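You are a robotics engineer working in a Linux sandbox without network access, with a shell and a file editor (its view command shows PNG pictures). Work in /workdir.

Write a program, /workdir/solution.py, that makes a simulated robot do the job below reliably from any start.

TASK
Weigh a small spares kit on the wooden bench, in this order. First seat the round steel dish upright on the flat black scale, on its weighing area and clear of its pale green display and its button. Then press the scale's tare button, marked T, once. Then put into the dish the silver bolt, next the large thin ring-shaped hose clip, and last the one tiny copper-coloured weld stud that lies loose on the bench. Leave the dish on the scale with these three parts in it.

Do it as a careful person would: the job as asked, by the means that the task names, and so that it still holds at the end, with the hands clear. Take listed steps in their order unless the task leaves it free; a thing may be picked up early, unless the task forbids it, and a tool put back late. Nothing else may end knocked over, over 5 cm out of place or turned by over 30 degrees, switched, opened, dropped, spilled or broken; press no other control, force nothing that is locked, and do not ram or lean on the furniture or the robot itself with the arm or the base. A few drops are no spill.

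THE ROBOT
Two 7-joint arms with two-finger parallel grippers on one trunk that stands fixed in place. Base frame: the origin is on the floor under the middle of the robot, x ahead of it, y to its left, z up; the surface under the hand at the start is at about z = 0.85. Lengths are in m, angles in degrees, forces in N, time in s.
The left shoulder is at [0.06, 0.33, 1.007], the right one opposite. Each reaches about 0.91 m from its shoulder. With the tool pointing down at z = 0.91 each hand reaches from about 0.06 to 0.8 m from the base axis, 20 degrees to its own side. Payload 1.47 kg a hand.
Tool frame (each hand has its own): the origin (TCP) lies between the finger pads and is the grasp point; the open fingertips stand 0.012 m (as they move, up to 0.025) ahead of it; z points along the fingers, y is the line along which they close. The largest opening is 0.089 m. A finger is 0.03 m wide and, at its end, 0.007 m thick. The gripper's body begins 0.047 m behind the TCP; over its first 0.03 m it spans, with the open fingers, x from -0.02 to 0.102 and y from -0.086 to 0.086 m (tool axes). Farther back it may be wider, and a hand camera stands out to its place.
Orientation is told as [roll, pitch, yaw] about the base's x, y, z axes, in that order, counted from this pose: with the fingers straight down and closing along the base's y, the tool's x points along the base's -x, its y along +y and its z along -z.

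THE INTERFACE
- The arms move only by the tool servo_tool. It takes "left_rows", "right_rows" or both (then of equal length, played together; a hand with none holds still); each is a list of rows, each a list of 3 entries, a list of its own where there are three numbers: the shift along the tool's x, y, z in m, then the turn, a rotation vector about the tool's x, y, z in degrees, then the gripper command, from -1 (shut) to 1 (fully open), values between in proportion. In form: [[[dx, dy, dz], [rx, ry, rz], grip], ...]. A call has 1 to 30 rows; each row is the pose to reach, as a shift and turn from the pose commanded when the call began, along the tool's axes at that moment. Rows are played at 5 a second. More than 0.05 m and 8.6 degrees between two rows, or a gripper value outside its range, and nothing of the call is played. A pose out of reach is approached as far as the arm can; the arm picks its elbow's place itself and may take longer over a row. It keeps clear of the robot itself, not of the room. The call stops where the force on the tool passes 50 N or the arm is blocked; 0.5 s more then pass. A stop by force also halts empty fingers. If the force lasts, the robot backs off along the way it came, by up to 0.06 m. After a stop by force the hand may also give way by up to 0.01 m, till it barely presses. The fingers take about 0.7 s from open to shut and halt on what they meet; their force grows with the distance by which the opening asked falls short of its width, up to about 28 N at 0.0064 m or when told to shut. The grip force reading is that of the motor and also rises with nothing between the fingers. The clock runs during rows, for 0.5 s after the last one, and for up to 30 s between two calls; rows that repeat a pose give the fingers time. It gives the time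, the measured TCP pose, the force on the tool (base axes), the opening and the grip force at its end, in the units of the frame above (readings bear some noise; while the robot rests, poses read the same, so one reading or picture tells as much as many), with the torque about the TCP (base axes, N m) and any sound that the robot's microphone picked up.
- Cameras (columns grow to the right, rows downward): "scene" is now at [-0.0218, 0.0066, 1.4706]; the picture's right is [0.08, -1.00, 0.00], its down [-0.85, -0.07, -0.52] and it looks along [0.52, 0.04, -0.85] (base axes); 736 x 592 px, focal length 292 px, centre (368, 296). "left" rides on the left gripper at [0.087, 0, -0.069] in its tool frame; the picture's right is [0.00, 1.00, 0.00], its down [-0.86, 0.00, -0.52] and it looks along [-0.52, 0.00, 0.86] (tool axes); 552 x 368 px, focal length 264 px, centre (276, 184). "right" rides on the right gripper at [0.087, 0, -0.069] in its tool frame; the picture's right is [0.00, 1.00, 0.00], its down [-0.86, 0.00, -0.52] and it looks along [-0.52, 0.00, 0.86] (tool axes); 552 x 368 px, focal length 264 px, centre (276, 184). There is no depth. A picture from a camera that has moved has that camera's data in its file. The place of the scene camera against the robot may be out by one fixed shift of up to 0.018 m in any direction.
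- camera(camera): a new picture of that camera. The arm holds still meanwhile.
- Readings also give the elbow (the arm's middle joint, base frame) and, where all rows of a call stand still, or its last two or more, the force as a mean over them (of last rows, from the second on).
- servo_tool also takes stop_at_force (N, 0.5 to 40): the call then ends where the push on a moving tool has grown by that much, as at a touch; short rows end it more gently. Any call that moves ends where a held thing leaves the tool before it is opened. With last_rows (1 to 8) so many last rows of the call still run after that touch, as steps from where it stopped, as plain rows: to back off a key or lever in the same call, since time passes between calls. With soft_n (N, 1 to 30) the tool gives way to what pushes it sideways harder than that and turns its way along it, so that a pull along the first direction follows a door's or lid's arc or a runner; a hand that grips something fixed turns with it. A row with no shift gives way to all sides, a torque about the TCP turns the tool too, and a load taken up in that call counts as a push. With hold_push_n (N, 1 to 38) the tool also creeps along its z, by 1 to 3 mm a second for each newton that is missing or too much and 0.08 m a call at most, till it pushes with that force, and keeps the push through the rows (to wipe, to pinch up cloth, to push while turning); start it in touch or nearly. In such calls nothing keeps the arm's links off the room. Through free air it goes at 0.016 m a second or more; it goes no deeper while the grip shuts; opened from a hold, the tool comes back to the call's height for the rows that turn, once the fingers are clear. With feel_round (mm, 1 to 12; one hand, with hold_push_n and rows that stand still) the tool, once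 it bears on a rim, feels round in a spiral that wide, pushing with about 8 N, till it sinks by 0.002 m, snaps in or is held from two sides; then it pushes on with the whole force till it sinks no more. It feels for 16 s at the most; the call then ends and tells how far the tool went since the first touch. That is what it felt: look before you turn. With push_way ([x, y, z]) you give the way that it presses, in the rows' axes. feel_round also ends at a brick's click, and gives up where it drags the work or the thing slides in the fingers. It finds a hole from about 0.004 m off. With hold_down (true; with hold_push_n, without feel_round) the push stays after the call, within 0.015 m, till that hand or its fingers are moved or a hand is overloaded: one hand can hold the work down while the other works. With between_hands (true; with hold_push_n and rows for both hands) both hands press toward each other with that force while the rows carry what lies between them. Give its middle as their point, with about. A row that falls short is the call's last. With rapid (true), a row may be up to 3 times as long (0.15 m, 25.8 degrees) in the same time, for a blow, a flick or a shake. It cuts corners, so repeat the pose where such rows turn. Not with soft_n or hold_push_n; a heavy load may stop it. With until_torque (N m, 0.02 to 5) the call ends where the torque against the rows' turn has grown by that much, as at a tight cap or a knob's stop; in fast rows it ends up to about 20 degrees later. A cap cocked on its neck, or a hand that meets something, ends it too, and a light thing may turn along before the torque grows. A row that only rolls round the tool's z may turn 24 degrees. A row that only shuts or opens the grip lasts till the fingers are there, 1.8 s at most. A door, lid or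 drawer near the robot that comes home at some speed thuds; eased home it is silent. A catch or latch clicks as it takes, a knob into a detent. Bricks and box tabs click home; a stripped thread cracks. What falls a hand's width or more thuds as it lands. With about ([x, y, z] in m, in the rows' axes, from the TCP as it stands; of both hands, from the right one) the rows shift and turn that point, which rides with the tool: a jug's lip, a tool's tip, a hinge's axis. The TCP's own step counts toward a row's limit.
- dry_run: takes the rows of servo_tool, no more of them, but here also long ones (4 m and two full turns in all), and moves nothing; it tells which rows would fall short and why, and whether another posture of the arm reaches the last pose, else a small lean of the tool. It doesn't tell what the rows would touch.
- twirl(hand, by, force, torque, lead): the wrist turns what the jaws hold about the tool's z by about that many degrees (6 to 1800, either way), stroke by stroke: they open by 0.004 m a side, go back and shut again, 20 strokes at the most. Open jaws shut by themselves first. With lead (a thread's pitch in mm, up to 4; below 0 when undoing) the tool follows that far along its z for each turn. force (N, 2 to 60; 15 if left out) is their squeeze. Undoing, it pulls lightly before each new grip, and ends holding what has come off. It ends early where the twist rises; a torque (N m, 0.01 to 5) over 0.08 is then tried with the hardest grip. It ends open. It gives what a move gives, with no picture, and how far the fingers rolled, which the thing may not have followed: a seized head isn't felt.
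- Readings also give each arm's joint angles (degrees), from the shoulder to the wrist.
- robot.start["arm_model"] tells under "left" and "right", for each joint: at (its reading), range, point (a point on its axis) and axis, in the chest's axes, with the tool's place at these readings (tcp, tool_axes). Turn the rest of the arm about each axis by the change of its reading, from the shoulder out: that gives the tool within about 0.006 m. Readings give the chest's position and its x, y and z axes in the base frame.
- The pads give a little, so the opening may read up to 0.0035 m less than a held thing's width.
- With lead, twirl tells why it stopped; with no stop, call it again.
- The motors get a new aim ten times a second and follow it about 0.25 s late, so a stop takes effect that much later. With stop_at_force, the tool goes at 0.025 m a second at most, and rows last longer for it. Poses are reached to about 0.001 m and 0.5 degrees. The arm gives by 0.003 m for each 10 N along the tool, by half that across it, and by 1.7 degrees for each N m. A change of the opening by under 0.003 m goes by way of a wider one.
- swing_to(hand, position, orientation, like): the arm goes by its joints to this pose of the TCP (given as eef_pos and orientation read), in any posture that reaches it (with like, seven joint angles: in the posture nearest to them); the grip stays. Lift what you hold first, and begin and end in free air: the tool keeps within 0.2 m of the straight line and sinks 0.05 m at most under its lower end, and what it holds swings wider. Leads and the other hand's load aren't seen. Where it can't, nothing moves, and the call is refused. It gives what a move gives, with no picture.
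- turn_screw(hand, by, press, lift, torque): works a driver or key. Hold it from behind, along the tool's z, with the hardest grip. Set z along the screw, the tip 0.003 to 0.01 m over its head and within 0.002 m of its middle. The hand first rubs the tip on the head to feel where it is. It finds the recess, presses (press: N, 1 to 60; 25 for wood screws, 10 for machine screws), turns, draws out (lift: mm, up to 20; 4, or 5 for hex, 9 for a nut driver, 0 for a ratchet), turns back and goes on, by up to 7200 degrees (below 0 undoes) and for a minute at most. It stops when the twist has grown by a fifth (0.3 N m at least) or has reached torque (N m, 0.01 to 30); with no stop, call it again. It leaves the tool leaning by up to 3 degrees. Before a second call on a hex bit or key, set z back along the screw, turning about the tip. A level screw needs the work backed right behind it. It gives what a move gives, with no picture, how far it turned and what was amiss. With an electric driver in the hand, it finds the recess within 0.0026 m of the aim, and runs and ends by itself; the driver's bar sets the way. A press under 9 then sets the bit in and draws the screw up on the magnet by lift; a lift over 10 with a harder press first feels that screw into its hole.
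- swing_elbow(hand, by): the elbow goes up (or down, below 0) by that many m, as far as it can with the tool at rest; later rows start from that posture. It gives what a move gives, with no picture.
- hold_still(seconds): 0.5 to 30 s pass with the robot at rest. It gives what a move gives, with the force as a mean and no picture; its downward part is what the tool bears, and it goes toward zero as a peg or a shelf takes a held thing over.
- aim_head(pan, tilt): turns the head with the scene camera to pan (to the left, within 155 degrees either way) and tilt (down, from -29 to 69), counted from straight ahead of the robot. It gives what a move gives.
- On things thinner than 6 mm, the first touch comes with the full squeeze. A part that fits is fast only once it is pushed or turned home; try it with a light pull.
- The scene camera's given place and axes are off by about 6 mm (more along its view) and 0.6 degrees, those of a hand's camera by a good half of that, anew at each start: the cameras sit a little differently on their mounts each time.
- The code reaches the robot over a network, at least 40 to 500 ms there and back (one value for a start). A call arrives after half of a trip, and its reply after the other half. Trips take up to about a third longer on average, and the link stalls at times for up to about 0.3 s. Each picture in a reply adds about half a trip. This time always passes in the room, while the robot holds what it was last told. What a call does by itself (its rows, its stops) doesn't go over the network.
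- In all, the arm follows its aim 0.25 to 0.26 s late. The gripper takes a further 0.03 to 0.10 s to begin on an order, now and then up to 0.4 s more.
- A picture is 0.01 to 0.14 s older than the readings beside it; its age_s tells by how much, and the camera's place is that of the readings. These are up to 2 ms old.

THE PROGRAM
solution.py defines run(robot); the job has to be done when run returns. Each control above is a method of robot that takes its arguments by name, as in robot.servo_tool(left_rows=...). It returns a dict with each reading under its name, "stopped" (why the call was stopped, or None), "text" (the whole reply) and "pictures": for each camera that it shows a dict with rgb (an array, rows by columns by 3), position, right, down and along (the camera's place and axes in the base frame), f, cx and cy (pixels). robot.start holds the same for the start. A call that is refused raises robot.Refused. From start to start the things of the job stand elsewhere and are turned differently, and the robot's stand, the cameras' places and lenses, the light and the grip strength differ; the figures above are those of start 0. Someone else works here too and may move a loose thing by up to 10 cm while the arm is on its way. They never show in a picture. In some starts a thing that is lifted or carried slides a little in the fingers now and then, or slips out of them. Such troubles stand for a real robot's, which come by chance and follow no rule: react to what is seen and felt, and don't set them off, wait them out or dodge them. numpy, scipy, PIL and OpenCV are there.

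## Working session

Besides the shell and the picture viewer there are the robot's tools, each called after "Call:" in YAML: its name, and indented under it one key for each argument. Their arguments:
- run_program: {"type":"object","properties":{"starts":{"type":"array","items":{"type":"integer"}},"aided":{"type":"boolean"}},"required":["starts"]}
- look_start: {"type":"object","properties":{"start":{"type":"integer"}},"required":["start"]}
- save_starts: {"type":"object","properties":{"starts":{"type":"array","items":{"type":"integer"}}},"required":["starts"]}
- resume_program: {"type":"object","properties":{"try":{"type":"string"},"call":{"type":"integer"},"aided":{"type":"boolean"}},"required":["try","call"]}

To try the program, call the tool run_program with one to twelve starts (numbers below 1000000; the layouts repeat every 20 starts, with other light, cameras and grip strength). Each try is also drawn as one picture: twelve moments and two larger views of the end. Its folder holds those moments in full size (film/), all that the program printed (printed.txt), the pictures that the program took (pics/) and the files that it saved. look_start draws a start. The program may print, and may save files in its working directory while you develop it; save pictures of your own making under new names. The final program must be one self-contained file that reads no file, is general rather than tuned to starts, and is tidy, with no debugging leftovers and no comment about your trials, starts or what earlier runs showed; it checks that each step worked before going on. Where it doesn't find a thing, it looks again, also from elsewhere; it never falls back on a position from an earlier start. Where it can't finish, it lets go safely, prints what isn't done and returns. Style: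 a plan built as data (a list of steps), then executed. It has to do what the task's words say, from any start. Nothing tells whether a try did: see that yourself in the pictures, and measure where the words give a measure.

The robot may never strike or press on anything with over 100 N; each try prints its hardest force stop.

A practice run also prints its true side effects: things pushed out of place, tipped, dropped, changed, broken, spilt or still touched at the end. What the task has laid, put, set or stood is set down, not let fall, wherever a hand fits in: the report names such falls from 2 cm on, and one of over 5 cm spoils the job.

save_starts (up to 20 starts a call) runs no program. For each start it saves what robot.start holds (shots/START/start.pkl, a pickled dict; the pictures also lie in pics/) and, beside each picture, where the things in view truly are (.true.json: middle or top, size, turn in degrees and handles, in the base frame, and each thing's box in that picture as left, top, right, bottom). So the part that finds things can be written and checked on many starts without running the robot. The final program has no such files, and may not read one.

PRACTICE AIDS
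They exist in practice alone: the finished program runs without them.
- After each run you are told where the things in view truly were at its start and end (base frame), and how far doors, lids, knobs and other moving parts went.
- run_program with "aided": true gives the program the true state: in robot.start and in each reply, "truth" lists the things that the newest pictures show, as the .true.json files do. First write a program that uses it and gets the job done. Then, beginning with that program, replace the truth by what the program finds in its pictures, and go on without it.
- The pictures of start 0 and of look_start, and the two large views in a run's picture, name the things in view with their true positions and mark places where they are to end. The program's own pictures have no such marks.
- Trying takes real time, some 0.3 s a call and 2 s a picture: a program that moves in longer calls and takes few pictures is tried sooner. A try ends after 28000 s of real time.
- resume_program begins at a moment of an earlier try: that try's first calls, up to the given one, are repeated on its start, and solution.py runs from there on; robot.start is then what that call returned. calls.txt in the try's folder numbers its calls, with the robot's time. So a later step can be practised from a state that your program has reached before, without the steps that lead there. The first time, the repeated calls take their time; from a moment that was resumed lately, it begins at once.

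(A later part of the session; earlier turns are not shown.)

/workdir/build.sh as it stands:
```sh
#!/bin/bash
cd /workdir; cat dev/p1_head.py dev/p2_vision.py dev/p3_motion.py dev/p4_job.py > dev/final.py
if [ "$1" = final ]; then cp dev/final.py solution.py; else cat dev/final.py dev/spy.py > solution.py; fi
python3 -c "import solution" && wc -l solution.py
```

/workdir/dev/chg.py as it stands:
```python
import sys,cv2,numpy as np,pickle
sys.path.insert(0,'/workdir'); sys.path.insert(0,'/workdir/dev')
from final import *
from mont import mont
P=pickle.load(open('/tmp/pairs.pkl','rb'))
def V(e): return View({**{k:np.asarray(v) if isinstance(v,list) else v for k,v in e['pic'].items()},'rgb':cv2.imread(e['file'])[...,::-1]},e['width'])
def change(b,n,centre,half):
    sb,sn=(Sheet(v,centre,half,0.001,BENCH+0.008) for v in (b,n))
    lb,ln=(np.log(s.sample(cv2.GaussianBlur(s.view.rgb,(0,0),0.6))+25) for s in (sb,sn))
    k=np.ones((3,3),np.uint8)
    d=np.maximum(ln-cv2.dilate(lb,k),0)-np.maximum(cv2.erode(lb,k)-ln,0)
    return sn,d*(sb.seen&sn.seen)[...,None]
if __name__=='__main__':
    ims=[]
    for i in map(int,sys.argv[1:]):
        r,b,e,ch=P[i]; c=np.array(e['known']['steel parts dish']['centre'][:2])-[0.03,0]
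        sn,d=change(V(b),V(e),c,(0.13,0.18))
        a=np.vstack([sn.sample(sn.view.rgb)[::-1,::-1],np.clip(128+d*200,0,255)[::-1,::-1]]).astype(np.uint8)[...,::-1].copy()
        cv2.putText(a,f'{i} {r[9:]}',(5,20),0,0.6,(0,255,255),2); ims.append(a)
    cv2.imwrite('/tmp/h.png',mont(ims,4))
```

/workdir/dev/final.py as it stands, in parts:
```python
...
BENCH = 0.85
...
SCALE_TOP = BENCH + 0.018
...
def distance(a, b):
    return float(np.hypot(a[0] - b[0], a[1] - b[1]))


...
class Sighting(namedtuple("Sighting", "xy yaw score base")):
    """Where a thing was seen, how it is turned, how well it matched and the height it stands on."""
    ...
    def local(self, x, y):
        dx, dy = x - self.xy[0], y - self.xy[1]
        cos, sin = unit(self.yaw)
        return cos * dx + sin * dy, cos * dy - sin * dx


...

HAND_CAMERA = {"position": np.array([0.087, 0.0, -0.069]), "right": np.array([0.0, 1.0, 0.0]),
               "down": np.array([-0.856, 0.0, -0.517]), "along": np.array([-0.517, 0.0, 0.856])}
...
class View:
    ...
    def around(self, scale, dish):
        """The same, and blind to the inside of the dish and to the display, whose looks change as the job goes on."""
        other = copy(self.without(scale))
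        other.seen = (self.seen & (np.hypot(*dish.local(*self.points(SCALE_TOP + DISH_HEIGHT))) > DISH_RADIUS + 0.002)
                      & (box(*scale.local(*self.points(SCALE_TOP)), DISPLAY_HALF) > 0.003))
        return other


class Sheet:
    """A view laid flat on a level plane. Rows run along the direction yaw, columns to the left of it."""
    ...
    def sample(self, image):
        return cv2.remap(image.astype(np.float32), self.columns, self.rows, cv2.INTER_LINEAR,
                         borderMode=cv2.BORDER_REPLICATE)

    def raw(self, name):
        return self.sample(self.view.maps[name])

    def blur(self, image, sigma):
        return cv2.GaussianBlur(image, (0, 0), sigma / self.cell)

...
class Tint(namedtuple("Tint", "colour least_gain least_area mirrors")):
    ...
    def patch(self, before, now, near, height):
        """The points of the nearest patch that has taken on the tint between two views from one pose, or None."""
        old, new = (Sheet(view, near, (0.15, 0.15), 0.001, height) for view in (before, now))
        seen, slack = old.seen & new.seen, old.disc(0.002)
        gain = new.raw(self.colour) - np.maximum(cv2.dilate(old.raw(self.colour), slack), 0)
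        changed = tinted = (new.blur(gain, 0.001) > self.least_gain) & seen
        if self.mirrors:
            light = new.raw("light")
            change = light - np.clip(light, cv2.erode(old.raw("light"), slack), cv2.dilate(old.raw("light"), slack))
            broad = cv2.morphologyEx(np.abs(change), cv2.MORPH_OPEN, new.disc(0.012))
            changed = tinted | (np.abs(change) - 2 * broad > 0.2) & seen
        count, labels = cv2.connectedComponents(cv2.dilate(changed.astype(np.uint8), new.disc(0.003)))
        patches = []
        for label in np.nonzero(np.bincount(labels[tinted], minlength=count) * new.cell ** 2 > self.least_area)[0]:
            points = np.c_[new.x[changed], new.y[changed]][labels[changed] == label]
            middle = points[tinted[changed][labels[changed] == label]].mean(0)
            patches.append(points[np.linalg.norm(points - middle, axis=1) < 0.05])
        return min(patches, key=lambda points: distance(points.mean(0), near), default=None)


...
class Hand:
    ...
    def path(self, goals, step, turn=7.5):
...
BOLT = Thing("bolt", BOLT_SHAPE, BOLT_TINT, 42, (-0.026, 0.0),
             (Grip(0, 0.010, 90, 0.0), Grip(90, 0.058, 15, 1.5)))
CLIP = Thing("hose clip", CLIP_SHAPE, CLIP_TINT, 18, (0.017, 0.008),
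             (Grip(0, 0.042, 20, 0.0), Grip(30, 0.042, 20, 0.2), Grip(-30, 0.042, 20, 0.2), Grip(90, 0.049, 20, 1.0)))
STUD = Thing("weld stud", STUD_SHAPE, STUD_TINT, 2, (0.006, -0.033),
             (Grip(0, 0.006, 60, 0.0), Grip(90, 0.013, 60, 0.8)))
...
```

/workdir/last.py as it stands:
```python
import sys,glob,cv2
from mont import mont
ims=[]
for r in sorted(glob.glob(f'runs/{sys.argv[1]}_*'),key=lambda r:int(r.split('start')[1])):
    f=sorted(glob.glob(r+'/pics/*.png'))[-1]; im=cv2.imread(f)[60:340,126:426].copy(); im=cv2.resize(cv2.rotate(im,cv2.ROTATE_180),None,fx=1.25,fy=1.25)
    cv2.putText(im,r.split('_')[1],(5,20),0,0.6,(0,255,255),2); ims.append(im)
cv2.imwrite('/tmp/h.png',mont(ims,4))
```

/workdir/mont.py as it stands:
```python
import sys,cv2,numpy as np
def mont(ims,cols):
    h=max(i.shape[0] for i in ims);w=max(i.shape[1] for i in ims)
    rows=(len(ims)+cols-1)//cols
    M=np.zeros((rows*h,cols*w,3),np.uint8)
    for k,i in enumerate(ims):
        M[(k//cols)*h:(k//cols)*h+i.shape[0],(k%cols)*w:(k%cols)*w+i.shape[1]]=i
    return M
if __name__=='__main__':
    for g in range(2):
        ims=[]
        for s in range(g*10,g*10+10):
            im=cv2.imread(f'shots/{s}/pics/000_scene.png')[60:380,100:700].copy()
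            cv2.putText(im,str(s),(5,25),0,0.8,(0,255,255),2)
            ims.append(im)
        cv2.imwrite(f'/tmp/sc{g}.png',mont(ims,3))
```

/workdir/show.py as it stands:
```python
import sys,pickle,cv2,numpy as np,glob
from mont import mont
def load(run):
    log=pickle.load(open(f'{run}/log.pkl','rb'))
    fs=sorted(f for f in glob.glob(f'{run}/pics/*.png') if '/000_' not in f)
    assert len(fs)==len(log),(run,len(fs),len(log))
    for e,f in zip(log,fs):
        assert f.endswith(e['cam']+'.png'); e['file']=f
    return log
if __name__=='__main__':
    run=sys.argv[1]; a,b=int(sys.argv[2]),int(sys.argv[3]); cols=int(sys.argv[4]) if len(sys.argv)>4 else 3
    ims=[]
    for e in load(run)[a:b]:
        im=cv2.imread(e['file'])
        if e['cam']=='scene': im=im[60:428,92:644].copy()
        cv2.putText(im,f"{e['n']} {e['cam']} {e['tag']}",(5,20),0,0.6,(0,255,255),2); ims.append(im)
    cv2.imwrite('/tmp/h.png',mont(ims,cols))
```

Call:
run_program:
  starts: [1,3,5,7,9,12,13,14,17,20]
  aided: true

```text
start 1: the program ran to its end; ended at 355 s after 180 calls; force stops 0; side effects: none; picture: runs/020_start1/film.png
truly, at the start (base frame, m): steel parts dish middle [0.563, 0.13, 0.871], turned -90.0 degrees; parts scale pan top [0.601, -0.09, 0.868], turned -90.0 degrees; parts scale tare button middle [0.497, -0.145, 0.869], slid to -0.0 (shut 0.0, open 0.002); bolt middle [0.321, 0.088, 0.858], turned -177.0 degrees; parts dish top [0.563, 0.13, 0.864], turned -90.0 degrees; hose clip middle [0.434, 0.007, 0.856], turned 170.0 degrees; sample jug middle [0.613, 0.31, 0.922], turned -70.0 degrees; parts scale middle [0.583, -0.09, 0.859], turned -90.0 degrees; cross screwdriver middle [0.653, -0.29, 0.865], turned 2.0 degrees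; spanner middle [0.653, -0.24, 0.854], turned 0.0 degrees
truly, at the end (base frame, m): steel parts dish middle [0.602, -0.094, 0.889], turned -89.0 degrees; parts scale pan top [0.601, -0.09, 0.868], turned -90.0 degrees; parts scale tare button middle [0.497, -0.145, 0.869], slid to -0.0 (shut 0.0, open 0.002); bolt middle [0.575, -0.099, 0.89], turned 90.0 degrees; parts dish top [0.602, -0.094, 0.882], turned -89.0 degrees; hose clip middle [0.615, -0.083, 0.888], turned -20.0 degrees; sample jug middle [0.613, 0.31, 0.922], turned -70.0 degrees; marker pen middle [0.585, -0.59, 0.859], turned -87.0 degrees; cross screwdriver middle [0.653, -0.29, 0.865], turned 2.0 degrees; spanner middle [0.653, -0.24, 0.854], turned 0.0 degrees; spare feed rail middle [0.783, -0.47, 0.861], turned -90.0 degrees
truly, parts that move: parts scale tare button slides from 0 (shut) to 2 (open) mm: -0 at the start, -0 to -0 on the way, -0 at the end; degreaser spray trigger turns from 0 (shut) to 20 (open) degrees: -0 at the start, -0 to -0 on the way, -0 at the end
the bolt into the dish:it slipped out of the fingers | ose clip into the dish:it slipped out of the fingers | eld stud into the dish:it slipped out of the fingers ['leave the dish on the scale; the scale reads 62 g'] 39

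start 3: the program ran to its end; ended at 571 s after 231 calls; force stops 0; side effects: none; picture: runs/020_start3/film.png
truly, at the start (base frame, m): steel parts dish middle [0.63, 0.125, 0.871], turned 15.0 degrees; parts scale pan top [0.668, -0.069, 0.868], turned -90.0 degrees; parts scale tare button middle [0.564, -0.124, 0.869], slid to -0.0 (shut 0.0, open 0.002); bolt middle [0.476, 0.146, 0.859], turned -101.0 degrees; parts dish top [0.63, 0.125, 0.864], turned 15.0 degrees; hose clip middle [0.408, -0.139, 0.856], turned -53.0 degrees; weld stud middle [0.374, -0.344, 0.853], turned 67.0 degrees; parts scale middle [0.65, -0.069, 0.859], turned -90.0 degrees; cross screwdriver middle [0.72, -0.269, 0.865], turned 2.0 degrees
truly, at the end (base frame, m): steel parts dish middle [0.67, -0.07, 0.889], turned 14.0 degrees; parts scale pan top [0.668, -0.069, 0.868], turned -90.0 degrees; parts scale tare button middle [0.564, -0.124, 0.869], slid to -0.0 (shut 0.0, open 0.002); bolt middle [0.644, -0.066, 0.888], turned 94.0 degrees; parts dish top [0.67, -0.07, 0.882], turned 14.0 degrees; hose clip middle [0.683, -0.053, 0.888], turned -11.0 degrees; sample jug middle [0.68, 0.33, 0.922], turned -70.0 degrees; marker pen middle [0.585, -0.64, 0.859], turned -87.0 degrees; cross screwdriver middle [0.724, -0.279, 0.865], turned -1.0 degrees
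truly, parts that move: parts scale tare button slides from 0 (shut) to 2 (open) mm: -0 at the start, -0 to -0 on the way, -0 at the end; degreaser spray trigger turns from 0 (shut) to 20 (open) degrees: -0 at the start, -0 to -0 on the way, -0 at the end
the bolt into the dish:it slipped out of the fingers | ose clip into the dish:it slipped out of the fingers | ose clip into the dish:a finger came down on something | eld stud into the dish:it slipped out of the fingers ['leave the dish on the scale; the scale reads 62 g'] 53

start 5: the program ran to its end; ended at 626 s after 314 calls; force stops 0; side effects: stud was dropped, not set down; weld stud was let fall 7 cm into its place; picture: runs/020_start5/film.png
truly, at the start (base frame, m): steel parts dish middle [0.521, 0.051, 0.871], turned -102.0 degrees; parts scale pan top [0.601, -0.14, 0.868], turned -90.0 degrees; parts scale tare button middle [0.497, -0.195, 0.869], slid to -0.0 (shut 0.0, open 0.002); bolt middle [0.411, -0.133, 0.859], turned -4.0 degrees; parts dish top [0.521, 0.051, 0.864], turned -102.0 degrees; hose clip middle [0.393, -0.228, 0.856], turned -75.0 degrees; sample jug middle [0.613, 0.26, 0.922], turned -70.0 degrees; parts scale middle [0.583, -0.14, 0.859], turned -90.0 degrees
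truly, at the end (base frame, m): steel parts dish middle [0.601, -0.14, 0.889], turned -101.0 degrees; parts scale pan top [0.601, -0.14, 0.868], turned -90.0 degrees; parts scale tare button middle [0.497, -0.195, 0.869], slid to -0.0 (shut 0.0, open 0.002); bolt middle [0.58, -0.124, 0.887], turned -103.0 degrees; parts dish top [0.601, -0.14, 0.882], turned -101.0 degrees; hose clip middle [0.619, -0.129, 0.886], turned -19.0 degrees; sample jug middle [0.613, 0.26, 0.922], turned -70.0 degrees; cross screwdriver middle [0.652, -0.334, 0.865], turned -5.0 degrees; marker pen middle [0.635, -0.64, 0.859], turned -87.0 degrees; spanner middle [0.653, -0.29, 0.854], turned 0.0 degrees; parts scale middle [0.583, -0.14, 0.859], turned -90.0 degrees
truly, parts that move: parts scale tare button slides from 0 (shut) to 2 (open) mm: -0 at the start, -0 to -0 on the way, -0 at the end; degreaser spray trigger turns from 0 (shut) to 20 (open) degrees: -0 at the start, -0 to -0 on the way, -0 at the end
the bolt into the dish:it slipped out of the fingers | ose clip into the dish:it slipped out of the fingers | eld stud into the dish:it slipped out of the fingers | eld stud into the dish:the dish's floor is not where it was seen | eld stud into the dish:a finger came down on something | eld stud into the dish:a finger came down on something | eld stud into the dish:a finger came down on something | eld stud into the dish:a finger came down on something | eld stud into the dish:a finger came down on something | eld stud into the dish:a finger came down on something | eld stud into the dish:a finger came down on something | eld stud into the dish:a finger came down on something | eld stud into the dish:a finger came down on something | eld stud into the dish:a finger came down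 on something | id not do it. Not done:put the weld stud into the dish; leave the dish on ['put the hose clip into the dish; the scale reads 60 g'] 71

start 7: the program ran to its end; ended at 537 s after 221 calls; force stops 0; side effects: none; picture: runs/020_start7/film.png
truly, at the start (base frame, m): steel parts dish middle [0.63, 0.145, 0.871], turned -100.0 degrees; parts scale pan top [0.718, -0.048, 0.868], turned -90.0 degrees; parts scale tare button middle [0.614, -0.103, 0.869], slid to -0.0 (shut 0.0, open 0.002); bolt middle [0.376, 0.262, 0.859], turned 146.0 degrees; parts dish top [0.63, 0.145, 0.864], turned -100.0 degrees; hose clip middle [0.64, -0.193, 0.856], turned -93.0 degrees; weld stud middle [0.49, -0.062, 0.853], turned -135.0 degrees; parts scale middle [0.7, -0.048, 0.859], turned -90.0 degrees; cross screwdriver middle [0.77, -0.248, 0.865], turned 2.0 degrees; spanner middle [0.77, -0.198, 0.854], turned 0.0 degrees
truly, at the end (base frame, m): steel parts dish middle [0.72, -0.049, 0.889], turned -100.0 degrees; parts scale pan top [0.718, -0.048, 0.868], turned -90.0 degrees; parts scale tare button middle [0.614, -0.103, 0.869], slid to -0.0 (shut 0.0, open 0.002); bolt middle [0.693, -0.048, 0.887], turned 87.0 degrees; parts dish top [0.72, -0.049, 0.882], turned -100.0 degrees; hose clip middle [0.73, -0.035, 0.886], turned -19.0 degrees; marker pen middle [0.635, -0.59, 0.859], turned -87.0 degrees; sample jug middle [0.73, 0.352, 0.922], turned -70.0 degrees
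truly, parts that move: parts scale tare button slides from 0 (shut) to 2 (open) mm: -0 at the start, -0 to -0 on the way, -0 at the end; degreaser spray trigger turns from 0 (shut) to 20 (open) degrees: -0 at the start, -0 to -0 on the way, -0 at the end
the bolt into the dish:the bolt is not where it was seen | the bolt into the dish:it slipped out of the fingers | ose clip into the dish:it slipped out of the fingers ['leave the dish on the scale; the scale reads 62 g'] 50

start 9: the program ran to its end; ended at 443 s after 198 calls; force stops 0; side effects: none; picture: runs/020_start9/film.png
truly, at the start (base frame, m): steel parts dish middle [0.621, 0.15, 0.871], turned 4.0 degrees; parts scale pan top [0.623, -0.04, 0.868], turned -90.0 degrees; parts scale tare button middle [0.519, -0.095, 0.869], slid to -0.0 (shut 0.0, open 0.002); bolt middle [0.368, 0.103, 0.859], turned 39.0 degrees; parts dish top [0.621, 0.15, 0.864], turned 4.0 degrees; hose clip middle [0.477, -0.213, 0.856], turned -166.0 degrees; weld stud middle [0.455, 0.081, 0.853], turned 178.0 degrees; parts scale middle [0.605, -0.04, 0.859], turned -90.0 degrees; cross screwdriver middle [0.675, -0.24, 0.865], turned 2.0 degrees; spanner middle [0.675, -0.19, 0.854], turned 0.0 degrees; sample jug middle [0.635, 0.36, 0.922], turned -70.0 degrees
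truly, at the end (base frame, m): steel parts dish middle [0.625, -0.04, 0.889], turned 3.0 degrees; parts scale pan top [0.623, -0.04, 0.868], turned -90.0 degrees; parts scale tare button middle [0.519, -0.095, 0.869], slid to -0.0 (shut 0.0, open 0.002); bolt middle [0.592, -0.038, 0.891], turned 15.0 degrees; parts dish top [0.625, -0.04, 0.882], turned 3.0 degrees; hose clip middle [0.641, -0.028, 0.886], turned 55.0 degrees; weld stud middle [0.638, -0.084, 0.885], turned 53.0 degrees; sample jug middle [0.635, 0.36, 0.922], turned -70.0 degrees; marker pen middle [0.585, -0.54, 0.859], turned -87.0 degrees; cross screwdriver middle [0.675, -0.24, 0.865], turned 2.0 degrees
truly, parts that move: parts scale tare button slides from 0 (shut) to 2 (open) mm: -0 at the start, -0 to -0 on the way, -0 at the end; degreaser spray trigger turns from 0 (shut) to 20 (open) degrees: -0 at the start, -0 to -0 on the way, -0 at the end
the bolt into the dish:it slipped out of the fingers | ose clip into the dish:it slipped out of the fingers | eld stud into the dish:it slipped out of the fingers ['leave the dish on the scale; the scale reads 62 g'] 42

start 12: the program ran to its end; ended at 998 s after 462 calls; force stops 0; side effects: loose nut tipped; loose nut was pushed out of place; picture: runs/020_start12/film.png
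truly, at the start (base frame, m): steel parts dish middle [0.635, 0.197, 0.871], turned -89.0 degrees; parts scale pan top [0.668, 0.018, 0.868], turned -90.0 degrees; parts scale tare button middle [0.564, -0.037, 0.869], slid to -0.0 (shut 0.0, open 0.002); bolt middle [0.33, 0.181, 0.859], turned -107.0 degrees; parts dish top [0.635, 0.197, 0.864], turned -89.0 degrees; hose clip middle [0.39, -0.043, 0.856], turned 112.0 degrees; weld stud middle [0.394, 0.124, 0.853], turned -142.0 degrees; parts scale middle [0.65, 0.018, 0.859], turned -90.0 degrees; cross screwdriver middle [0.72, -0.182, 0.865], turned 2.0 degrees; spanner middle [0.72, -0.132, 0.854], turned 0.0 degrees
truly, at the end (base frame, m): steel parts dish middle [0.668, 0.017, 0.889], turned -87.0 degrees; parts scale pan top [0.668, 0.018, 0.868], turned -90.0 degrees; parts scale tare button middle [0.564, -0.037, 0.869], slid to -0.0 (shut 0.0, open 0.002); bolt middle [0.638, 0.012, 0.89], turned -154.0 degrees; parts dish top [0.668, 0.017, 0.882], turned -87.0 degrees; hose clip middle [0.849, 0.173, 0.856], turned 175.0 degrees; marker pen middle [0.585, -0.54, 0.859], turned -87.0 degrees; sample jug middle [0.68, 0.418, 0.922], turned -70.0 degrees
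truly, parts that move: parts scale tare button slides from 0 (shut) to 2 (open) mm: -0 at the start, -0 to -0 on the way, -0 at the end
the bolt into the dish:it slipped out of the fingers | ose clip into the dish:the hose clip is not where it was seen | ose clip into the dish:it slipped out of the fingers | ose clip into the dish:the fingers did not close on the hose clip | ose clip into the dish:the fingers did not close on the hose clip | ose clip into the dish:the fingers did not close on the hose clip | ose clip into the dish:the fingers did not close on the hose clip | ose clip into the dish:the hose clip is not where it was seen | ose clip into the dish:a finger came down on something | ose clip into the dish:the hose clip is nowhere to be seen | ose clip into the dish:the hose clip is not where it was seen | ose clip into the dish:the hose clip is nowhere to be seen | id not do it. Not done:put the hose clip into the dish; put the weld stud ['put the bolt into the dish; the scale reads 42 g'] 136

start 13: the program ran to its end; ended at 406 s after 205 calls; force stops 0; side effects: none; picture: runs/020_start13/film.png
truly, at the start (base frame, m): steel parts dish middle [0.504, 0.063, 0.871], turned -178.0 degrees; parts scale pan top [0.512, -0.14, 0.868], turned -90.0 degrees; parts scale tare button middle [0.408, -0.195, 0.869], slid to -0.0 (shut 0.0, open 0.002); bolt middle [0.306, 0.03, 0.859], turned -138.0 degrees; parts dish top [0.504, 0.063, 0.864], turned -178.0 degrees; hose clip middle [0.306, -0.186, 0.856], turned -173.0 degrees; weld stud middle [0.298, -0.437, 0.853], turned 98.0 degrees; cross screwdriver middle [0.564, -0.34, 0.865], turned 2.0 degrees; sample jug middle [0.524, 0.26, 0.922], turned -70.0 degrees; parts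 scale middle [0.494, -0.14, 0.859], turned -90.0 degrees; spanner middle [0.564, -0.29, 0.854], turned 0.0 degrees; nut middle [0.634, 0.03, 0.854], turned -80.0 degrees; washer middle [0.664, 0.08, 0.851], turned -90.0 degrees
truly, at the end (base frame, m): steel parts dish middle [0.513, -0.141, 0.889], turned -179.0 degrees; parts scale pan top [0.512, -0.14, 0.868], turned -90.0 degrees; parts scale tare button middle [0.408, -0.195, 0.869], slid to -0.0 (shut 0.0, open 0.002); bolt middle [0.486, -0.141, 0.888], turned 85.0 degrees; parts dish top [0.513, -0.141, 0.882], turned -179.0 degrees; hose clip middle [0.525, -0.126, 0.888], turned -35.0 degrees; sample jug middle [0.524, 0.26, 0.922], turned -70.0 degrees; cross screwdriver middle [0.564, -0.34, 0.865], turned 2.0 degrees; marker pen middle [0.535, -0.64, 0.859], turned -87.0 degrees; spanner middle [0.564, -0.29, 0.854], turned 0.0 degrees; spare feed rail middle [0.694, -0.52, 0.861], turned -90.0 degrees; parts scale middle [0.494, -0.14, 0.859], turned -90.0 degrees
truly, parts that move: parts scale tare button slides from 0 (shut) to 2 (open) mm: -0 at the start, -0 to -0 on the way, -0 at the end; degreaser spray trigger turns from 0 (shut) to 20 (open) degrees: -0 at the start, -0 to -0 on the way, -0 at the end
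 the dish on the scale:the dish is not where it was seen | the bolt into the dish:it slipped out of the fingers | ose clip into the dish:it slipped out of the fingers | eld stud into the dish:it slipped out of the fingers | eld stud into the dish:a finger came down on something ['leave the dish on the scale; the scale reads 62 g'] 53

start 14: the program ran to its end; ended at 355 s after 189 calls; force stops 0; side effects: none; picture: runs/020_start14/film.png
truly, at the start (base frame, m): steel parts dish middle [0.502, 0.18, 0.871], turned -90.0 degrees; parts scale pan top [0.54, -0.04, 0.868], turned -90.0 degrees; parts scale tare button middle [0.436, -0.095, 0.869], slid to -0.0 (shut 0.0, open 0.002); bolt middle [0.346, 0.196, 0.859], turned 170.0 degrees; parts dish top [0.502, 0.18, 0.864], turned -90.0 degrees; hose clip middle [0.342, 0.089, 0.856], turned 111.0 degrees; weld stud middle [0.383, -0.047, 0.853], turned 116.0 degrees; parts scale middle [0.522, -0.04, 0.859], turned -90.0 degrees; spanner middle [0.592, -0.19, 0.854], turned 0.0 degrees; cross screwdriver middle [0.592, -0.24, 0.865], turned 2.0 degrees; sample jug middle [0.552, 0.36, 0.922], turned -70.0 degrees; nut middle [0.662, 0.13, 0.854], turned -80.0 degrees; washer middle [0.692, 0.18, 0.851], turned -90.0 degrees
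truly, at the end (base frame, m): steel parts dish middle [0.54, -0.04, 0.889], turned -90.0 degrees; parts scale pan top [0.54, -0.04, 0.868], turned -90.0 degrees; parts scale tare button middle [0.436, -0.095, 0.869], slid to -0.0 (shut 0.0, open 0.002); bolt middle [0.51, -0.048, 0.888], turned 93.0 degrees; parts dish top [0.54, -0.04, 0.882], turned -90.0 degrees; hose clip middle [0.549, -0.03, 0.888], turned -77.0 degrees; sample jug middle [0.552, 0.36, 0.922], turned -70.0 degrees; marker pen middle [0.585, -0.54, 0.859], turned -87.0 degrees; cross screwdriver middle [0.592, -0.24, 0.865], turned 2.0 degrees; spare feed rail middle [0.722, -0.42, 0.861], turned -90.0 degrees; spanner middle [0.592, -0.19, 0.854], turned 0.0 degrees
truly, parts that move: parts scale tare button slides from 0 (shut) to 2 (open) mm: -0 at the start, -0 to -0 on the way, -0 at the end
the bolt into the dish:it slipped out of the fingers | ose clip into the dish:it slipped out of the fingers | eld stud into the dish:it slipped out of the fingers ['leave the dish on the scale; the scale reads 62 g'] 43

start 17: the program ran to its end; ended at 508 s after 273 calls; force stops 0; side effects: stud was dropped, not set down; weld stud was let fall 7 cm into its place; picture: runs/020_start17/film.png
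truly, at the start (base frame, m): steel parts dish middle [0.498, 0.161, 0.871], turned 171.0 degrees; parts scale pan top [0.601, -0.04, 0.868], turned -90.0 degrees; parts scale tare button middle [0.497, -0.095, 0.869], slid to -0.0 (shut 0.0, open 0.002); bolt middle [0.344, 0.163, 0.859], turned 54.0 degrees; parts dish top [0.498, 0.161, 0.864], turned 171.0 degrees; hose clip middle [0.384, -0.201, 0.856], turned 149.0 degrees; weld stud middle [0.352, -0.12, 0.853], turned 147.0 degrees; parts scale middle [0.583, -0.04, 0.859], turned -90.0 degrees; sample jug middle [0.613, 0.36, 0.922], turned -70.0 degrees; cross screwdriver middle [0.653, -0.24, 0.865], turned 2.0 degrees; spanner middle [0.653, -0.19, 0.854], turned 0.0 degrees; nut middle [0.723, 0.13, 0.854], turned -80.0 degrees
truly, at the end (base frame, m): steel parts dish middle [0.603, -0.042, 0.889], turned 173.0 degrees; parts scale pan top [0.601, -0.04, 0.868], turned -90.0 degrees; parts scale tare button middle [0.497, -0.095, 0.869], slid to -0.0 (shut 0.0, open 0.002); bolt middle [0.573, -0.053, 0.889], turned 83.0 degrees; parts dish top [0.603, -0.042, 0.882], turned 173.0 degrees; hose clip middle [0.618, -0.029, 0.886], turned 74.0 degrees; sample jug middle [0.613, 0.36, 0.922], turned -70.0 degrees; marker pen middle [0.585, -0.54, 0.859], turned -87.0 degrees; cross screwdriver middle [0.653, -0.24, 0.865], turned 2.0 degrees; spanner middle [0.653, -0.19, 0.854], turned 0.0 degrees; spare feed rail middle [0.783, -0.42, 0.861], turned -90.0 degrees
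truly, parts that move: parts scale tare button slides from 0 (shut) to 2 (open) mm: -0 at the start, -0 to -0 on the way, -0 at the end
the bolt into the dish:it slipped out of the fingers | the bolt into the dish:it slipped out of the fingers | the bolt into the dish:a finger came down on something | the bolt into the dish:a finger came down on something | the bolt into the dish:a finger came down on something | the bolt into the dish:it slipped out of the fingers | ose clip into the dish:it slipped out of the fingers | ose clip into the dish:it slipped out of the fingers | eld stud into the dish:it slipped out of the fingers ['leave the dish on the scale; the scale reads 62 g'] 65

start 20: the program ran to its end; ended at 350 s after 181 calls; force stops 0; side effects: none; picture: runs/020_start20/film.png
truly, at the start (base frame, m): steel parts dish middle [0.507, 0.18, 0.871], turned -90.0 degrees; parts scale pan top [0.545, -0.04, 0.868], turned -90.0 degrees; parts scale tare button middle [0.441, -0.095, 0.869], slid to -0.0 (shut 0.0, open 0.002); bolt middle [0.356, 0.231, 0.859], turned 45.0 degrees; parts dish top [0.507, 0.18, 0.864], turned -90.0 degrees; hose clip middle [0.358, -0.177, 0.856], turned 170.0 degrees; weld stud middle [0.425, -0.189, 0.853], turned -128.0 degrees; parts scale middle [0.527, -0.04, 0.859], turned -90.0 degrees; cross screwdriver middle [0.597, -0.24, 0.865], turned 2.0 degrees; spanner middle [0.597, -0.19, 0.854], turned 0.0 degrees; sample jug middle [0.557, 0.36, 0.922], turned -70.0 degrees; nut middle [0.667, 0.13, 0.854], turned -80.0 degrees; washer middle [0.697, 0.18, 0.851], turned -90.0 degrees
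truly, at the end (base frame, m): steel parts dish middle [0.547, -0.04, 0.889], turned -91.0 degrees; parts scale pan top [0.545, -0.04, 0.868], turned -90.0 degrees; parts scale tare button middle [0.441, -0.095, 0.869], slid to -0.0 (shut 0.0, open 0.002); bolt middle [0.522, 0.011, 0.904], turned 97.0 degrees; parts dish top [0.547, -0.04, 0.882], turned -91.0 degrees; hose clip middle [0.567, -0.029, 0.886], turned 158.0 degrees; sample jug middle [0.557, 0.36, 0.922], turned -70.0 degrees; marker pen middle [0.585, -0.54, 0.859], turned -87.0 degrees; cross screwdriver middle [0.597, -0.24, 0.865], turned 3.0 degrees; spare feed rail middle [0.727, -0.42, 0.861], turned -90.0 degrees; spanner middle [0.597, -0.19, 0.854], turned 0.0 degrees
truly, parts that move: parts scale tare button slides from 0 (shut) to 2 (open) mm: -0 at the start, -0 to -0 on the way, -0 at the end
the bolt into the dish:it slipped out of the fingers | ose clip into the dish:it slipped out of the fingers | ose clip into the dish:a finger came down on something | eld stud into the dish:it slipped out of the fingers ['leave the dish on the scale; the scale reads 62 g'] 43
```

```bash
cd /workdir && python3 last.py 020; for s in 5 12 17; do echo == $s; awk '/FAULT (weld|hose)/{f=1} f' runs/020_start$s/out.txt | grep -E "FAULT|TRACE|PLAN|truth|^put|SCALE|^Done" | cut -c1-140 | awk -v s=$s '(s==12)||/FAULT weld/{f=1} f' | head -26; done; grep -E "FAULT bolt|truth.*bolt" runs/020_start20/out.txt
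```

```text
== 5
     FAULT weld stud [-0.023 -0.084]
     truth 156 weld stud [0.451, -0.216, 0.892] -> [0.576, -0.227, 0.853] 40.0 108
put the weld stud into the dish: it slipped out of the fingers
     SCALE [ 0.4963 -0.139 ] -0.2 60 g offset 0.0032 0.68
     TRACE weld stud (array([ 0.689, -0.341]), array([ 0.193, -0.201]), 0.85, 29, array([0.007, 0.005]))
     PLAN 12 right [   0.689   -0.341    0.85  -195.192    0.       0.   ] 0.005 0.029 cpu 1.7
     truth 172 cross screwdriver [0.653, -0.34, 0.865] -> [0.655, -0.329, 0.866] -14.0 28
     truth 173 cross screwdriver [0.655, -0.329, 0.866] -> [0.654, -0.329, 0.905] -13.0 28
     truth 174 cross screwdriver [0.654, -0.329, 0.905] -> [0.583, -0.275, 0.94] 122.0 28
     truth 175 cross screwdriver [0.583, -0.275, 0.94] -> [0.62, -0.202, 0.939] 122.0 28
     truth 176 cross screwdriver [0.62, -0.202, 0.939] -> [0.619, -0.202, 0.926] 122.0 28
     truth 177 cross screwdriver [0.619, -0.202, 0.926] -> [0.624, -0.33, 0.913] 17.0 28
     truth 178 cross screwdriver [0.624, -0.33, 0.913] -> [0.655, -0.329, 0.906] -13.0 28
put the weld stud into the dish: the dish's floor is not where it was seen
     truth 179 cross screwdriver [0.655, -0.329, 0.906] -> [0.655, -0.33, 0.866] -13.0 28
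     truth 180 cross screwdriver [0.655, -0.33, 0.866] -> [0.652, -0.336, 0.865] -9.0 0
     SCALE [ 0.4962 -0.1405] 0.9 60 g offset 0.0027 0.83
     TRACE weld stud (array([ 0.651, -0.327]), array([ 0.152, -0.189]), 0.85, 110, array([0.027, 0.011]))
     PLAN 12 right [   0.659   -0.329    0.85  -194.066    0.       0.   ] 0.008 0.032 cpu 1.1
put the weld stud into the dish: a finger came down on something
     SCALE [ 0.4968 -0.1413] 0.4 60 g offset 0.0037 0.83
     TRACE weld stud (array([ 0.65 , -0.327]), array([ 0.152, -0.187]), 0.85, 107, array([0.027, 0.011]))
     PLAN 12 right [  0.657  -0.331   0.85  -29.61    0.      0.   ] 0.013 0.037 cpu 1.1
put the weld stud into the dish: a finger came down on something
     SCALE [ 0.4963 -0.1391] -0.3 60 g offset 0.0034 0.69
     TRACE weld stud (array([ 0.651, -0.327]), array([ 0.156, -0.187]), 0.85, 129, array([0.027, 0.011]))
== 12
     FAULT hose clip [-0.015  0.064]
     truth 135 hose clip [0.418, -0.002, 0.897] -> [0.8, 0.177, 0.86] 117.0 13
put the hose clip into the dish: it slipped out of the fingers
     SCALE [0.5654 0.0187] 0.3 42 g offset 0.0045 0.81
     TRACE hose clip (array([0.784, 0.172]), array([0.22 , 0.152]), 0.85, 485, array([0.034, 0.044]))
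     PLAN 4 left [ 0.799  0.177  0.85  32.5   15.668 -3.24 ] 0.042 0.066 cpu 0.6
     truth 153 hose clip [0.8, 0.179, 0.859] -> [0.807, 0.157, 0.868] 102.0 15
     truth 153 nut [0.79, 0.188, 0.854] -> [0.8, 0.17, 0.854] -85.0 0
put the hose clip into the dish: the fingers did not close on the hose clip
     truth 155 hose clip [0.806, 0.157, 0.867] -> [0.806, 0.155, 0.86] 98.0 14
     SCALE [0.5656 0.0173] -0.1 42 g offset 0.0044 0.81
     TRACE hose clip (array([0.801, 0.163]), array([0.236, 0.146]), 0.85, 2017, array([0.064, 0.064]))
     PLAN 12 left [ 0.801  0.163  0.85  89.909 17.558 -3.964] 0.065 0.089 cpu 1.9
     truth 169 hose clip [0.806, 0.155, 0.86] -> [0.824, 0.171, 0.86] 164.0 10
     truth 169 nut [0.799, 0.171, 0.854] -> [0.799, 0.165, 0.854] -45.0 1
put the hose clip into the dish: the fingers did not close on the hose clip
     SCALE [0.5661 0.0185] -0.7 42 g offset 0.0031 0.89
     TRACE hose clip (array([0.805, 0.168]), array([0.237, 0.153]), 0.85, 2867, array([0.075, 0.059]))
     PLAN 12 left [ 8.05000e-01  1.68000e-01  8.50000e-01  1.94263e+02  1.75890e+01
     truth 184 hose clip [0.823, 0.17, 0.859] -> [0.828, 0.169, 0.856] 165.0 0
     truth 184 nut [0.797, 0.165, 0.854] -> [0.795, 0.166, 0.86] -112.0 97
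     truth 185 nut [0.795, 0.166, 0.86] -> [0.794, 0.165, 0.888] -104.0 95
     truth 186 nut [0.794, 0.165, 0.888] -> [0.664, 0.15, 0.922] 47.0 115
     truth 187 nut [0.664, 0.15, 0.922] -> [0.695, 0.03, 0.929] 18.0 121
     truth 188 nut [0.695, 0.03, 0.929] -> [0.694, 0.029, 0.892] 18.0 121
     truth 190 nut [0.694, 0.029, 0.893] -> [0.683, 0.027, 0.886] 13.0 180
== 17
     FAULT weld stud [-0.022 -0.084]
     truth 261 weld stud [0.351, -0.121, 0.891] -> [0.578, -0.1, 0.871] -100.0 128
put the weld stud into the dish: it slipped out of the fingers
     SCALE [ 0.496  -0.0384] -0.5 62 g offset 0.0074 0.68
     TRACE weld stud (array([ 0.563, -0.256]), array([ 0.069, -0.217]), 0.85, 486, array([0.027, 0.032]))
Done: put the weld stud into the dish; the scale reads 62 g
Done: leave the dish on the scale; the scale reads 62 g
     truth 71 bolt [0.355, 0.231, 0.859] -> [0.356, 0.232, 0.897] 47.0 1
     FAULT bolt [-0.037  0.073]
     truth 72 bolt [0.356, 0.232, 0.897] -> [0.522, 0.011, 0.904] 97.0 117
```

View /tmp/h.png

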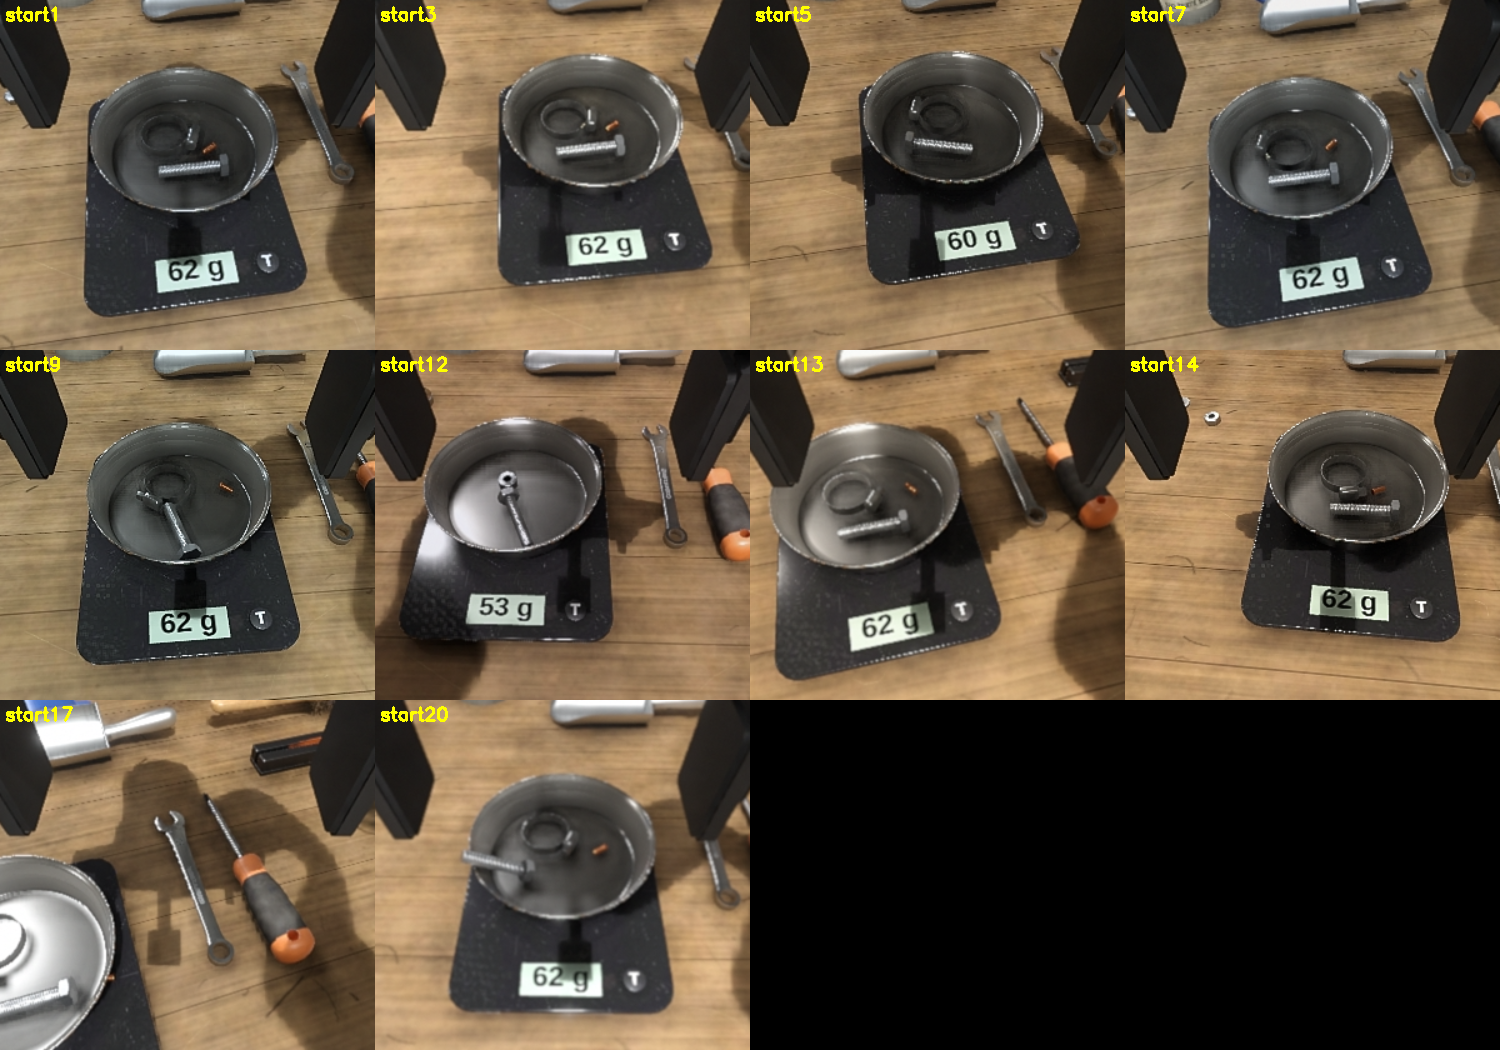

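```bash
cd /workdir && cat > dev/tr.py <<'E'
"""replay traces offline: for each trace picture, pair with the flank/close view of the same pose before it"""
import sys,glob,cv2,numpy as np,pickle,re
sys.path.insert(0,'/workdir'); sys.path.insert(0,'/workdir/dev')
from final import *
from chg import V
import show
from mont import mont
ims=[]; want=sys.argv[2:]
for r in sorted(sum((glob.glob(f'runs/{p}_*') for p in sys.argv[1].split(',')),[])):
    log=show.load(r); txt=open(r+'/out.txt').read().split('\n')
    for j,e in enumerate(log):
        if 'trace' not in e['tag']: continue
        name=e['tag'].split(':')[1]; part={p.name:p for p in(BOLT,CLIP,STUD)}[name]
        first=next(i for i,x in enumerate(log) if 'trace' in x['tag'] and x['tag'].endswith(name))
        c=[b for b in log[:first] if b['tag'].endswith(name) and 'inspect' not in b['tag'] and b['cam']==e['cam'] and np.linalg.norm(np.subtract(b['pic']['position'],e['pic']['position']))<0.004]
        if not c: continue
        b=c[-1]; k=e['known']; li=next(i for i,l in enumerate(txt) if l.startswith(f"{e['n']} pic"))
        l=[l for l in txt[:li] if 'SCALE' in l][-1]; v=list(map(float,re.findall(r'-?\d+\.?\d*',l)))
        sc=Sighting(np.array(v[:2]),v[2],1,BENCH); dish=Sighting(np.array(k['steel parts dish']['centre'][:2]),0,1,SCALE_TOP)
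        t=np.array(k[name]['centre']); near=t[:2]+[0.02,0.02]
        vb,vn=V(b),V(e); p=part.tint.patch(vb.around(sc,dish),vn.around(sc,dish),near,BENCH+part.shape.height)
        err=None if p is None else round(1000*distance(cv2.minAreaRect(p.astype(np.float32))[0],t))
        key=f"{r[5:]}:{e['n']}"
        if err is None or err>10: print(key,name,np.round(sc.local(*t[:2]),3),t[2],'err',err,None if p is None else len(p))
        else: print('.',end='')
        if key in want:
            for v in(vb,vn):
                sh=Sheet(v,t[:2],(0.05,0.05),0.0003,BENCH+part.shape.height); ims.append(sh.sample(v.rgb).astype(np.uint8)[::-1,::-1,::-1].copy())
            a=np.clip(128+(sh.raw(part.tint.colour))*400,0,255).astype(np.uint8)[::-1,::-1]; ims.append(np.dstack([a]*3))
if ims: cv2.imwrite('/tmp/h.png',mont(ims,3))
E
python3 - <<'E'
p='dev/p2_vision.py'; s=open(p).read()
a='''        gain = new.raw(self.colour) - np.maximum(cv2.dilate(old.raw(self.colour), slack), 0)
        changed = tinted = (new.blur(gain, 0.001) > self.least_gain) & seen
'''
b='''        ground = np.maximum(cv2.dilate(old.raw(self.colour), slack), 0)
        was_bare = cv2.dilate(ground, slack) < 3 * self.least_gain
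        changed = tinted = (new.blur(new.raw(self.colour) - ground, 0.001) > self.least_gain) & was_bare & seen
'''
assert a in s; open(p,'w').write(s.replace(a,b))
E
./build.sh >/dev/null; python3 dev/tr.py 019,020
```

```text
..............019_start16:74 bolt [-0.099  0.16 ] 0.859 err None None
019_start16:76 bolt [-0.099  0.16 ] 0.859 err None None
....019_start18:158 weld stud [ 0.131 -0.133] 0.853 err None None
.019_start19:88 bolt [0.071 0.037] 0.91 err None None
019_start19:92 bolt [0.071 0.037] 0.91 err None None
019_start19:94 bolt [0.071 0.037] 0.91 err None None
............019_start8:183 weld stud [0.072 0.094] 0.853 err None None
...020_start12:79 bolt [0.076 0.098] 0.87 err 12 544
.020_start12:160 hose clip [0.24  0.138] 0.86 err 12 2036
020_start12:174 hose clip [0.255 0.155] 0.859 err 18 2859
......020_start14:168 weld stud [ 0.08  -0.087] 0.853 err 28 15
.............020_start17:271 weld stud [ 0.083 -0.061] 0.871 err None None
020_start20:80 bolt [0.08 0.05] 0.904 err None None
020_start20:84 bolt [0.08 0.05] 0.904 err None None
020_start20:86 bolt [0.08 0.05] 0.904 err None None
......020_start3:204 weld stud [ 0.087 -0.094] 0.853 err None None
020_start3:208 weld stud [ 0.087 -0.094] 0.853 err None None
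...020_start5:162 weld stud [ 0.08  -0.088] 0.853 err 163 30
020_start5:186 weld stud [ 0.078 -0.088] 0.853 err 95 501
020_start5:200 weld stud [ 0.079 -0.086] 0.853 err 95 548
020_start5:212 weld stud [ 0.08  -0.087] 0.853 err 96 530
020_start5:225 weld stud [ 0.078 -0.088] 0.853 err 96 516
020_start5:238 weld stud [ 0.078 -0.087] 0.853 err 97 481
020_start5:250 weld stud [ 0.08  -0.087] 0.853 err 96 544
020_start5:263 weld stud [ 0.078 -0.088] 0.853 err 100 468
020_start5:277 weld stud [ 0.079 -0.086] 0.853 err 95 396
020_start5:289 weld stud [ 0.08  -0.088] 0.853 err 95 448
020_start5:302 weld stud [ 0.078 -0.088] 0.853 err 101 473
.....
```

```bash
cd /workdir && python3 dev/tr.py 019,020 020_start5:162 020_start3:204 019_start18:158 >/dev/null
```

```text
(no output)
```

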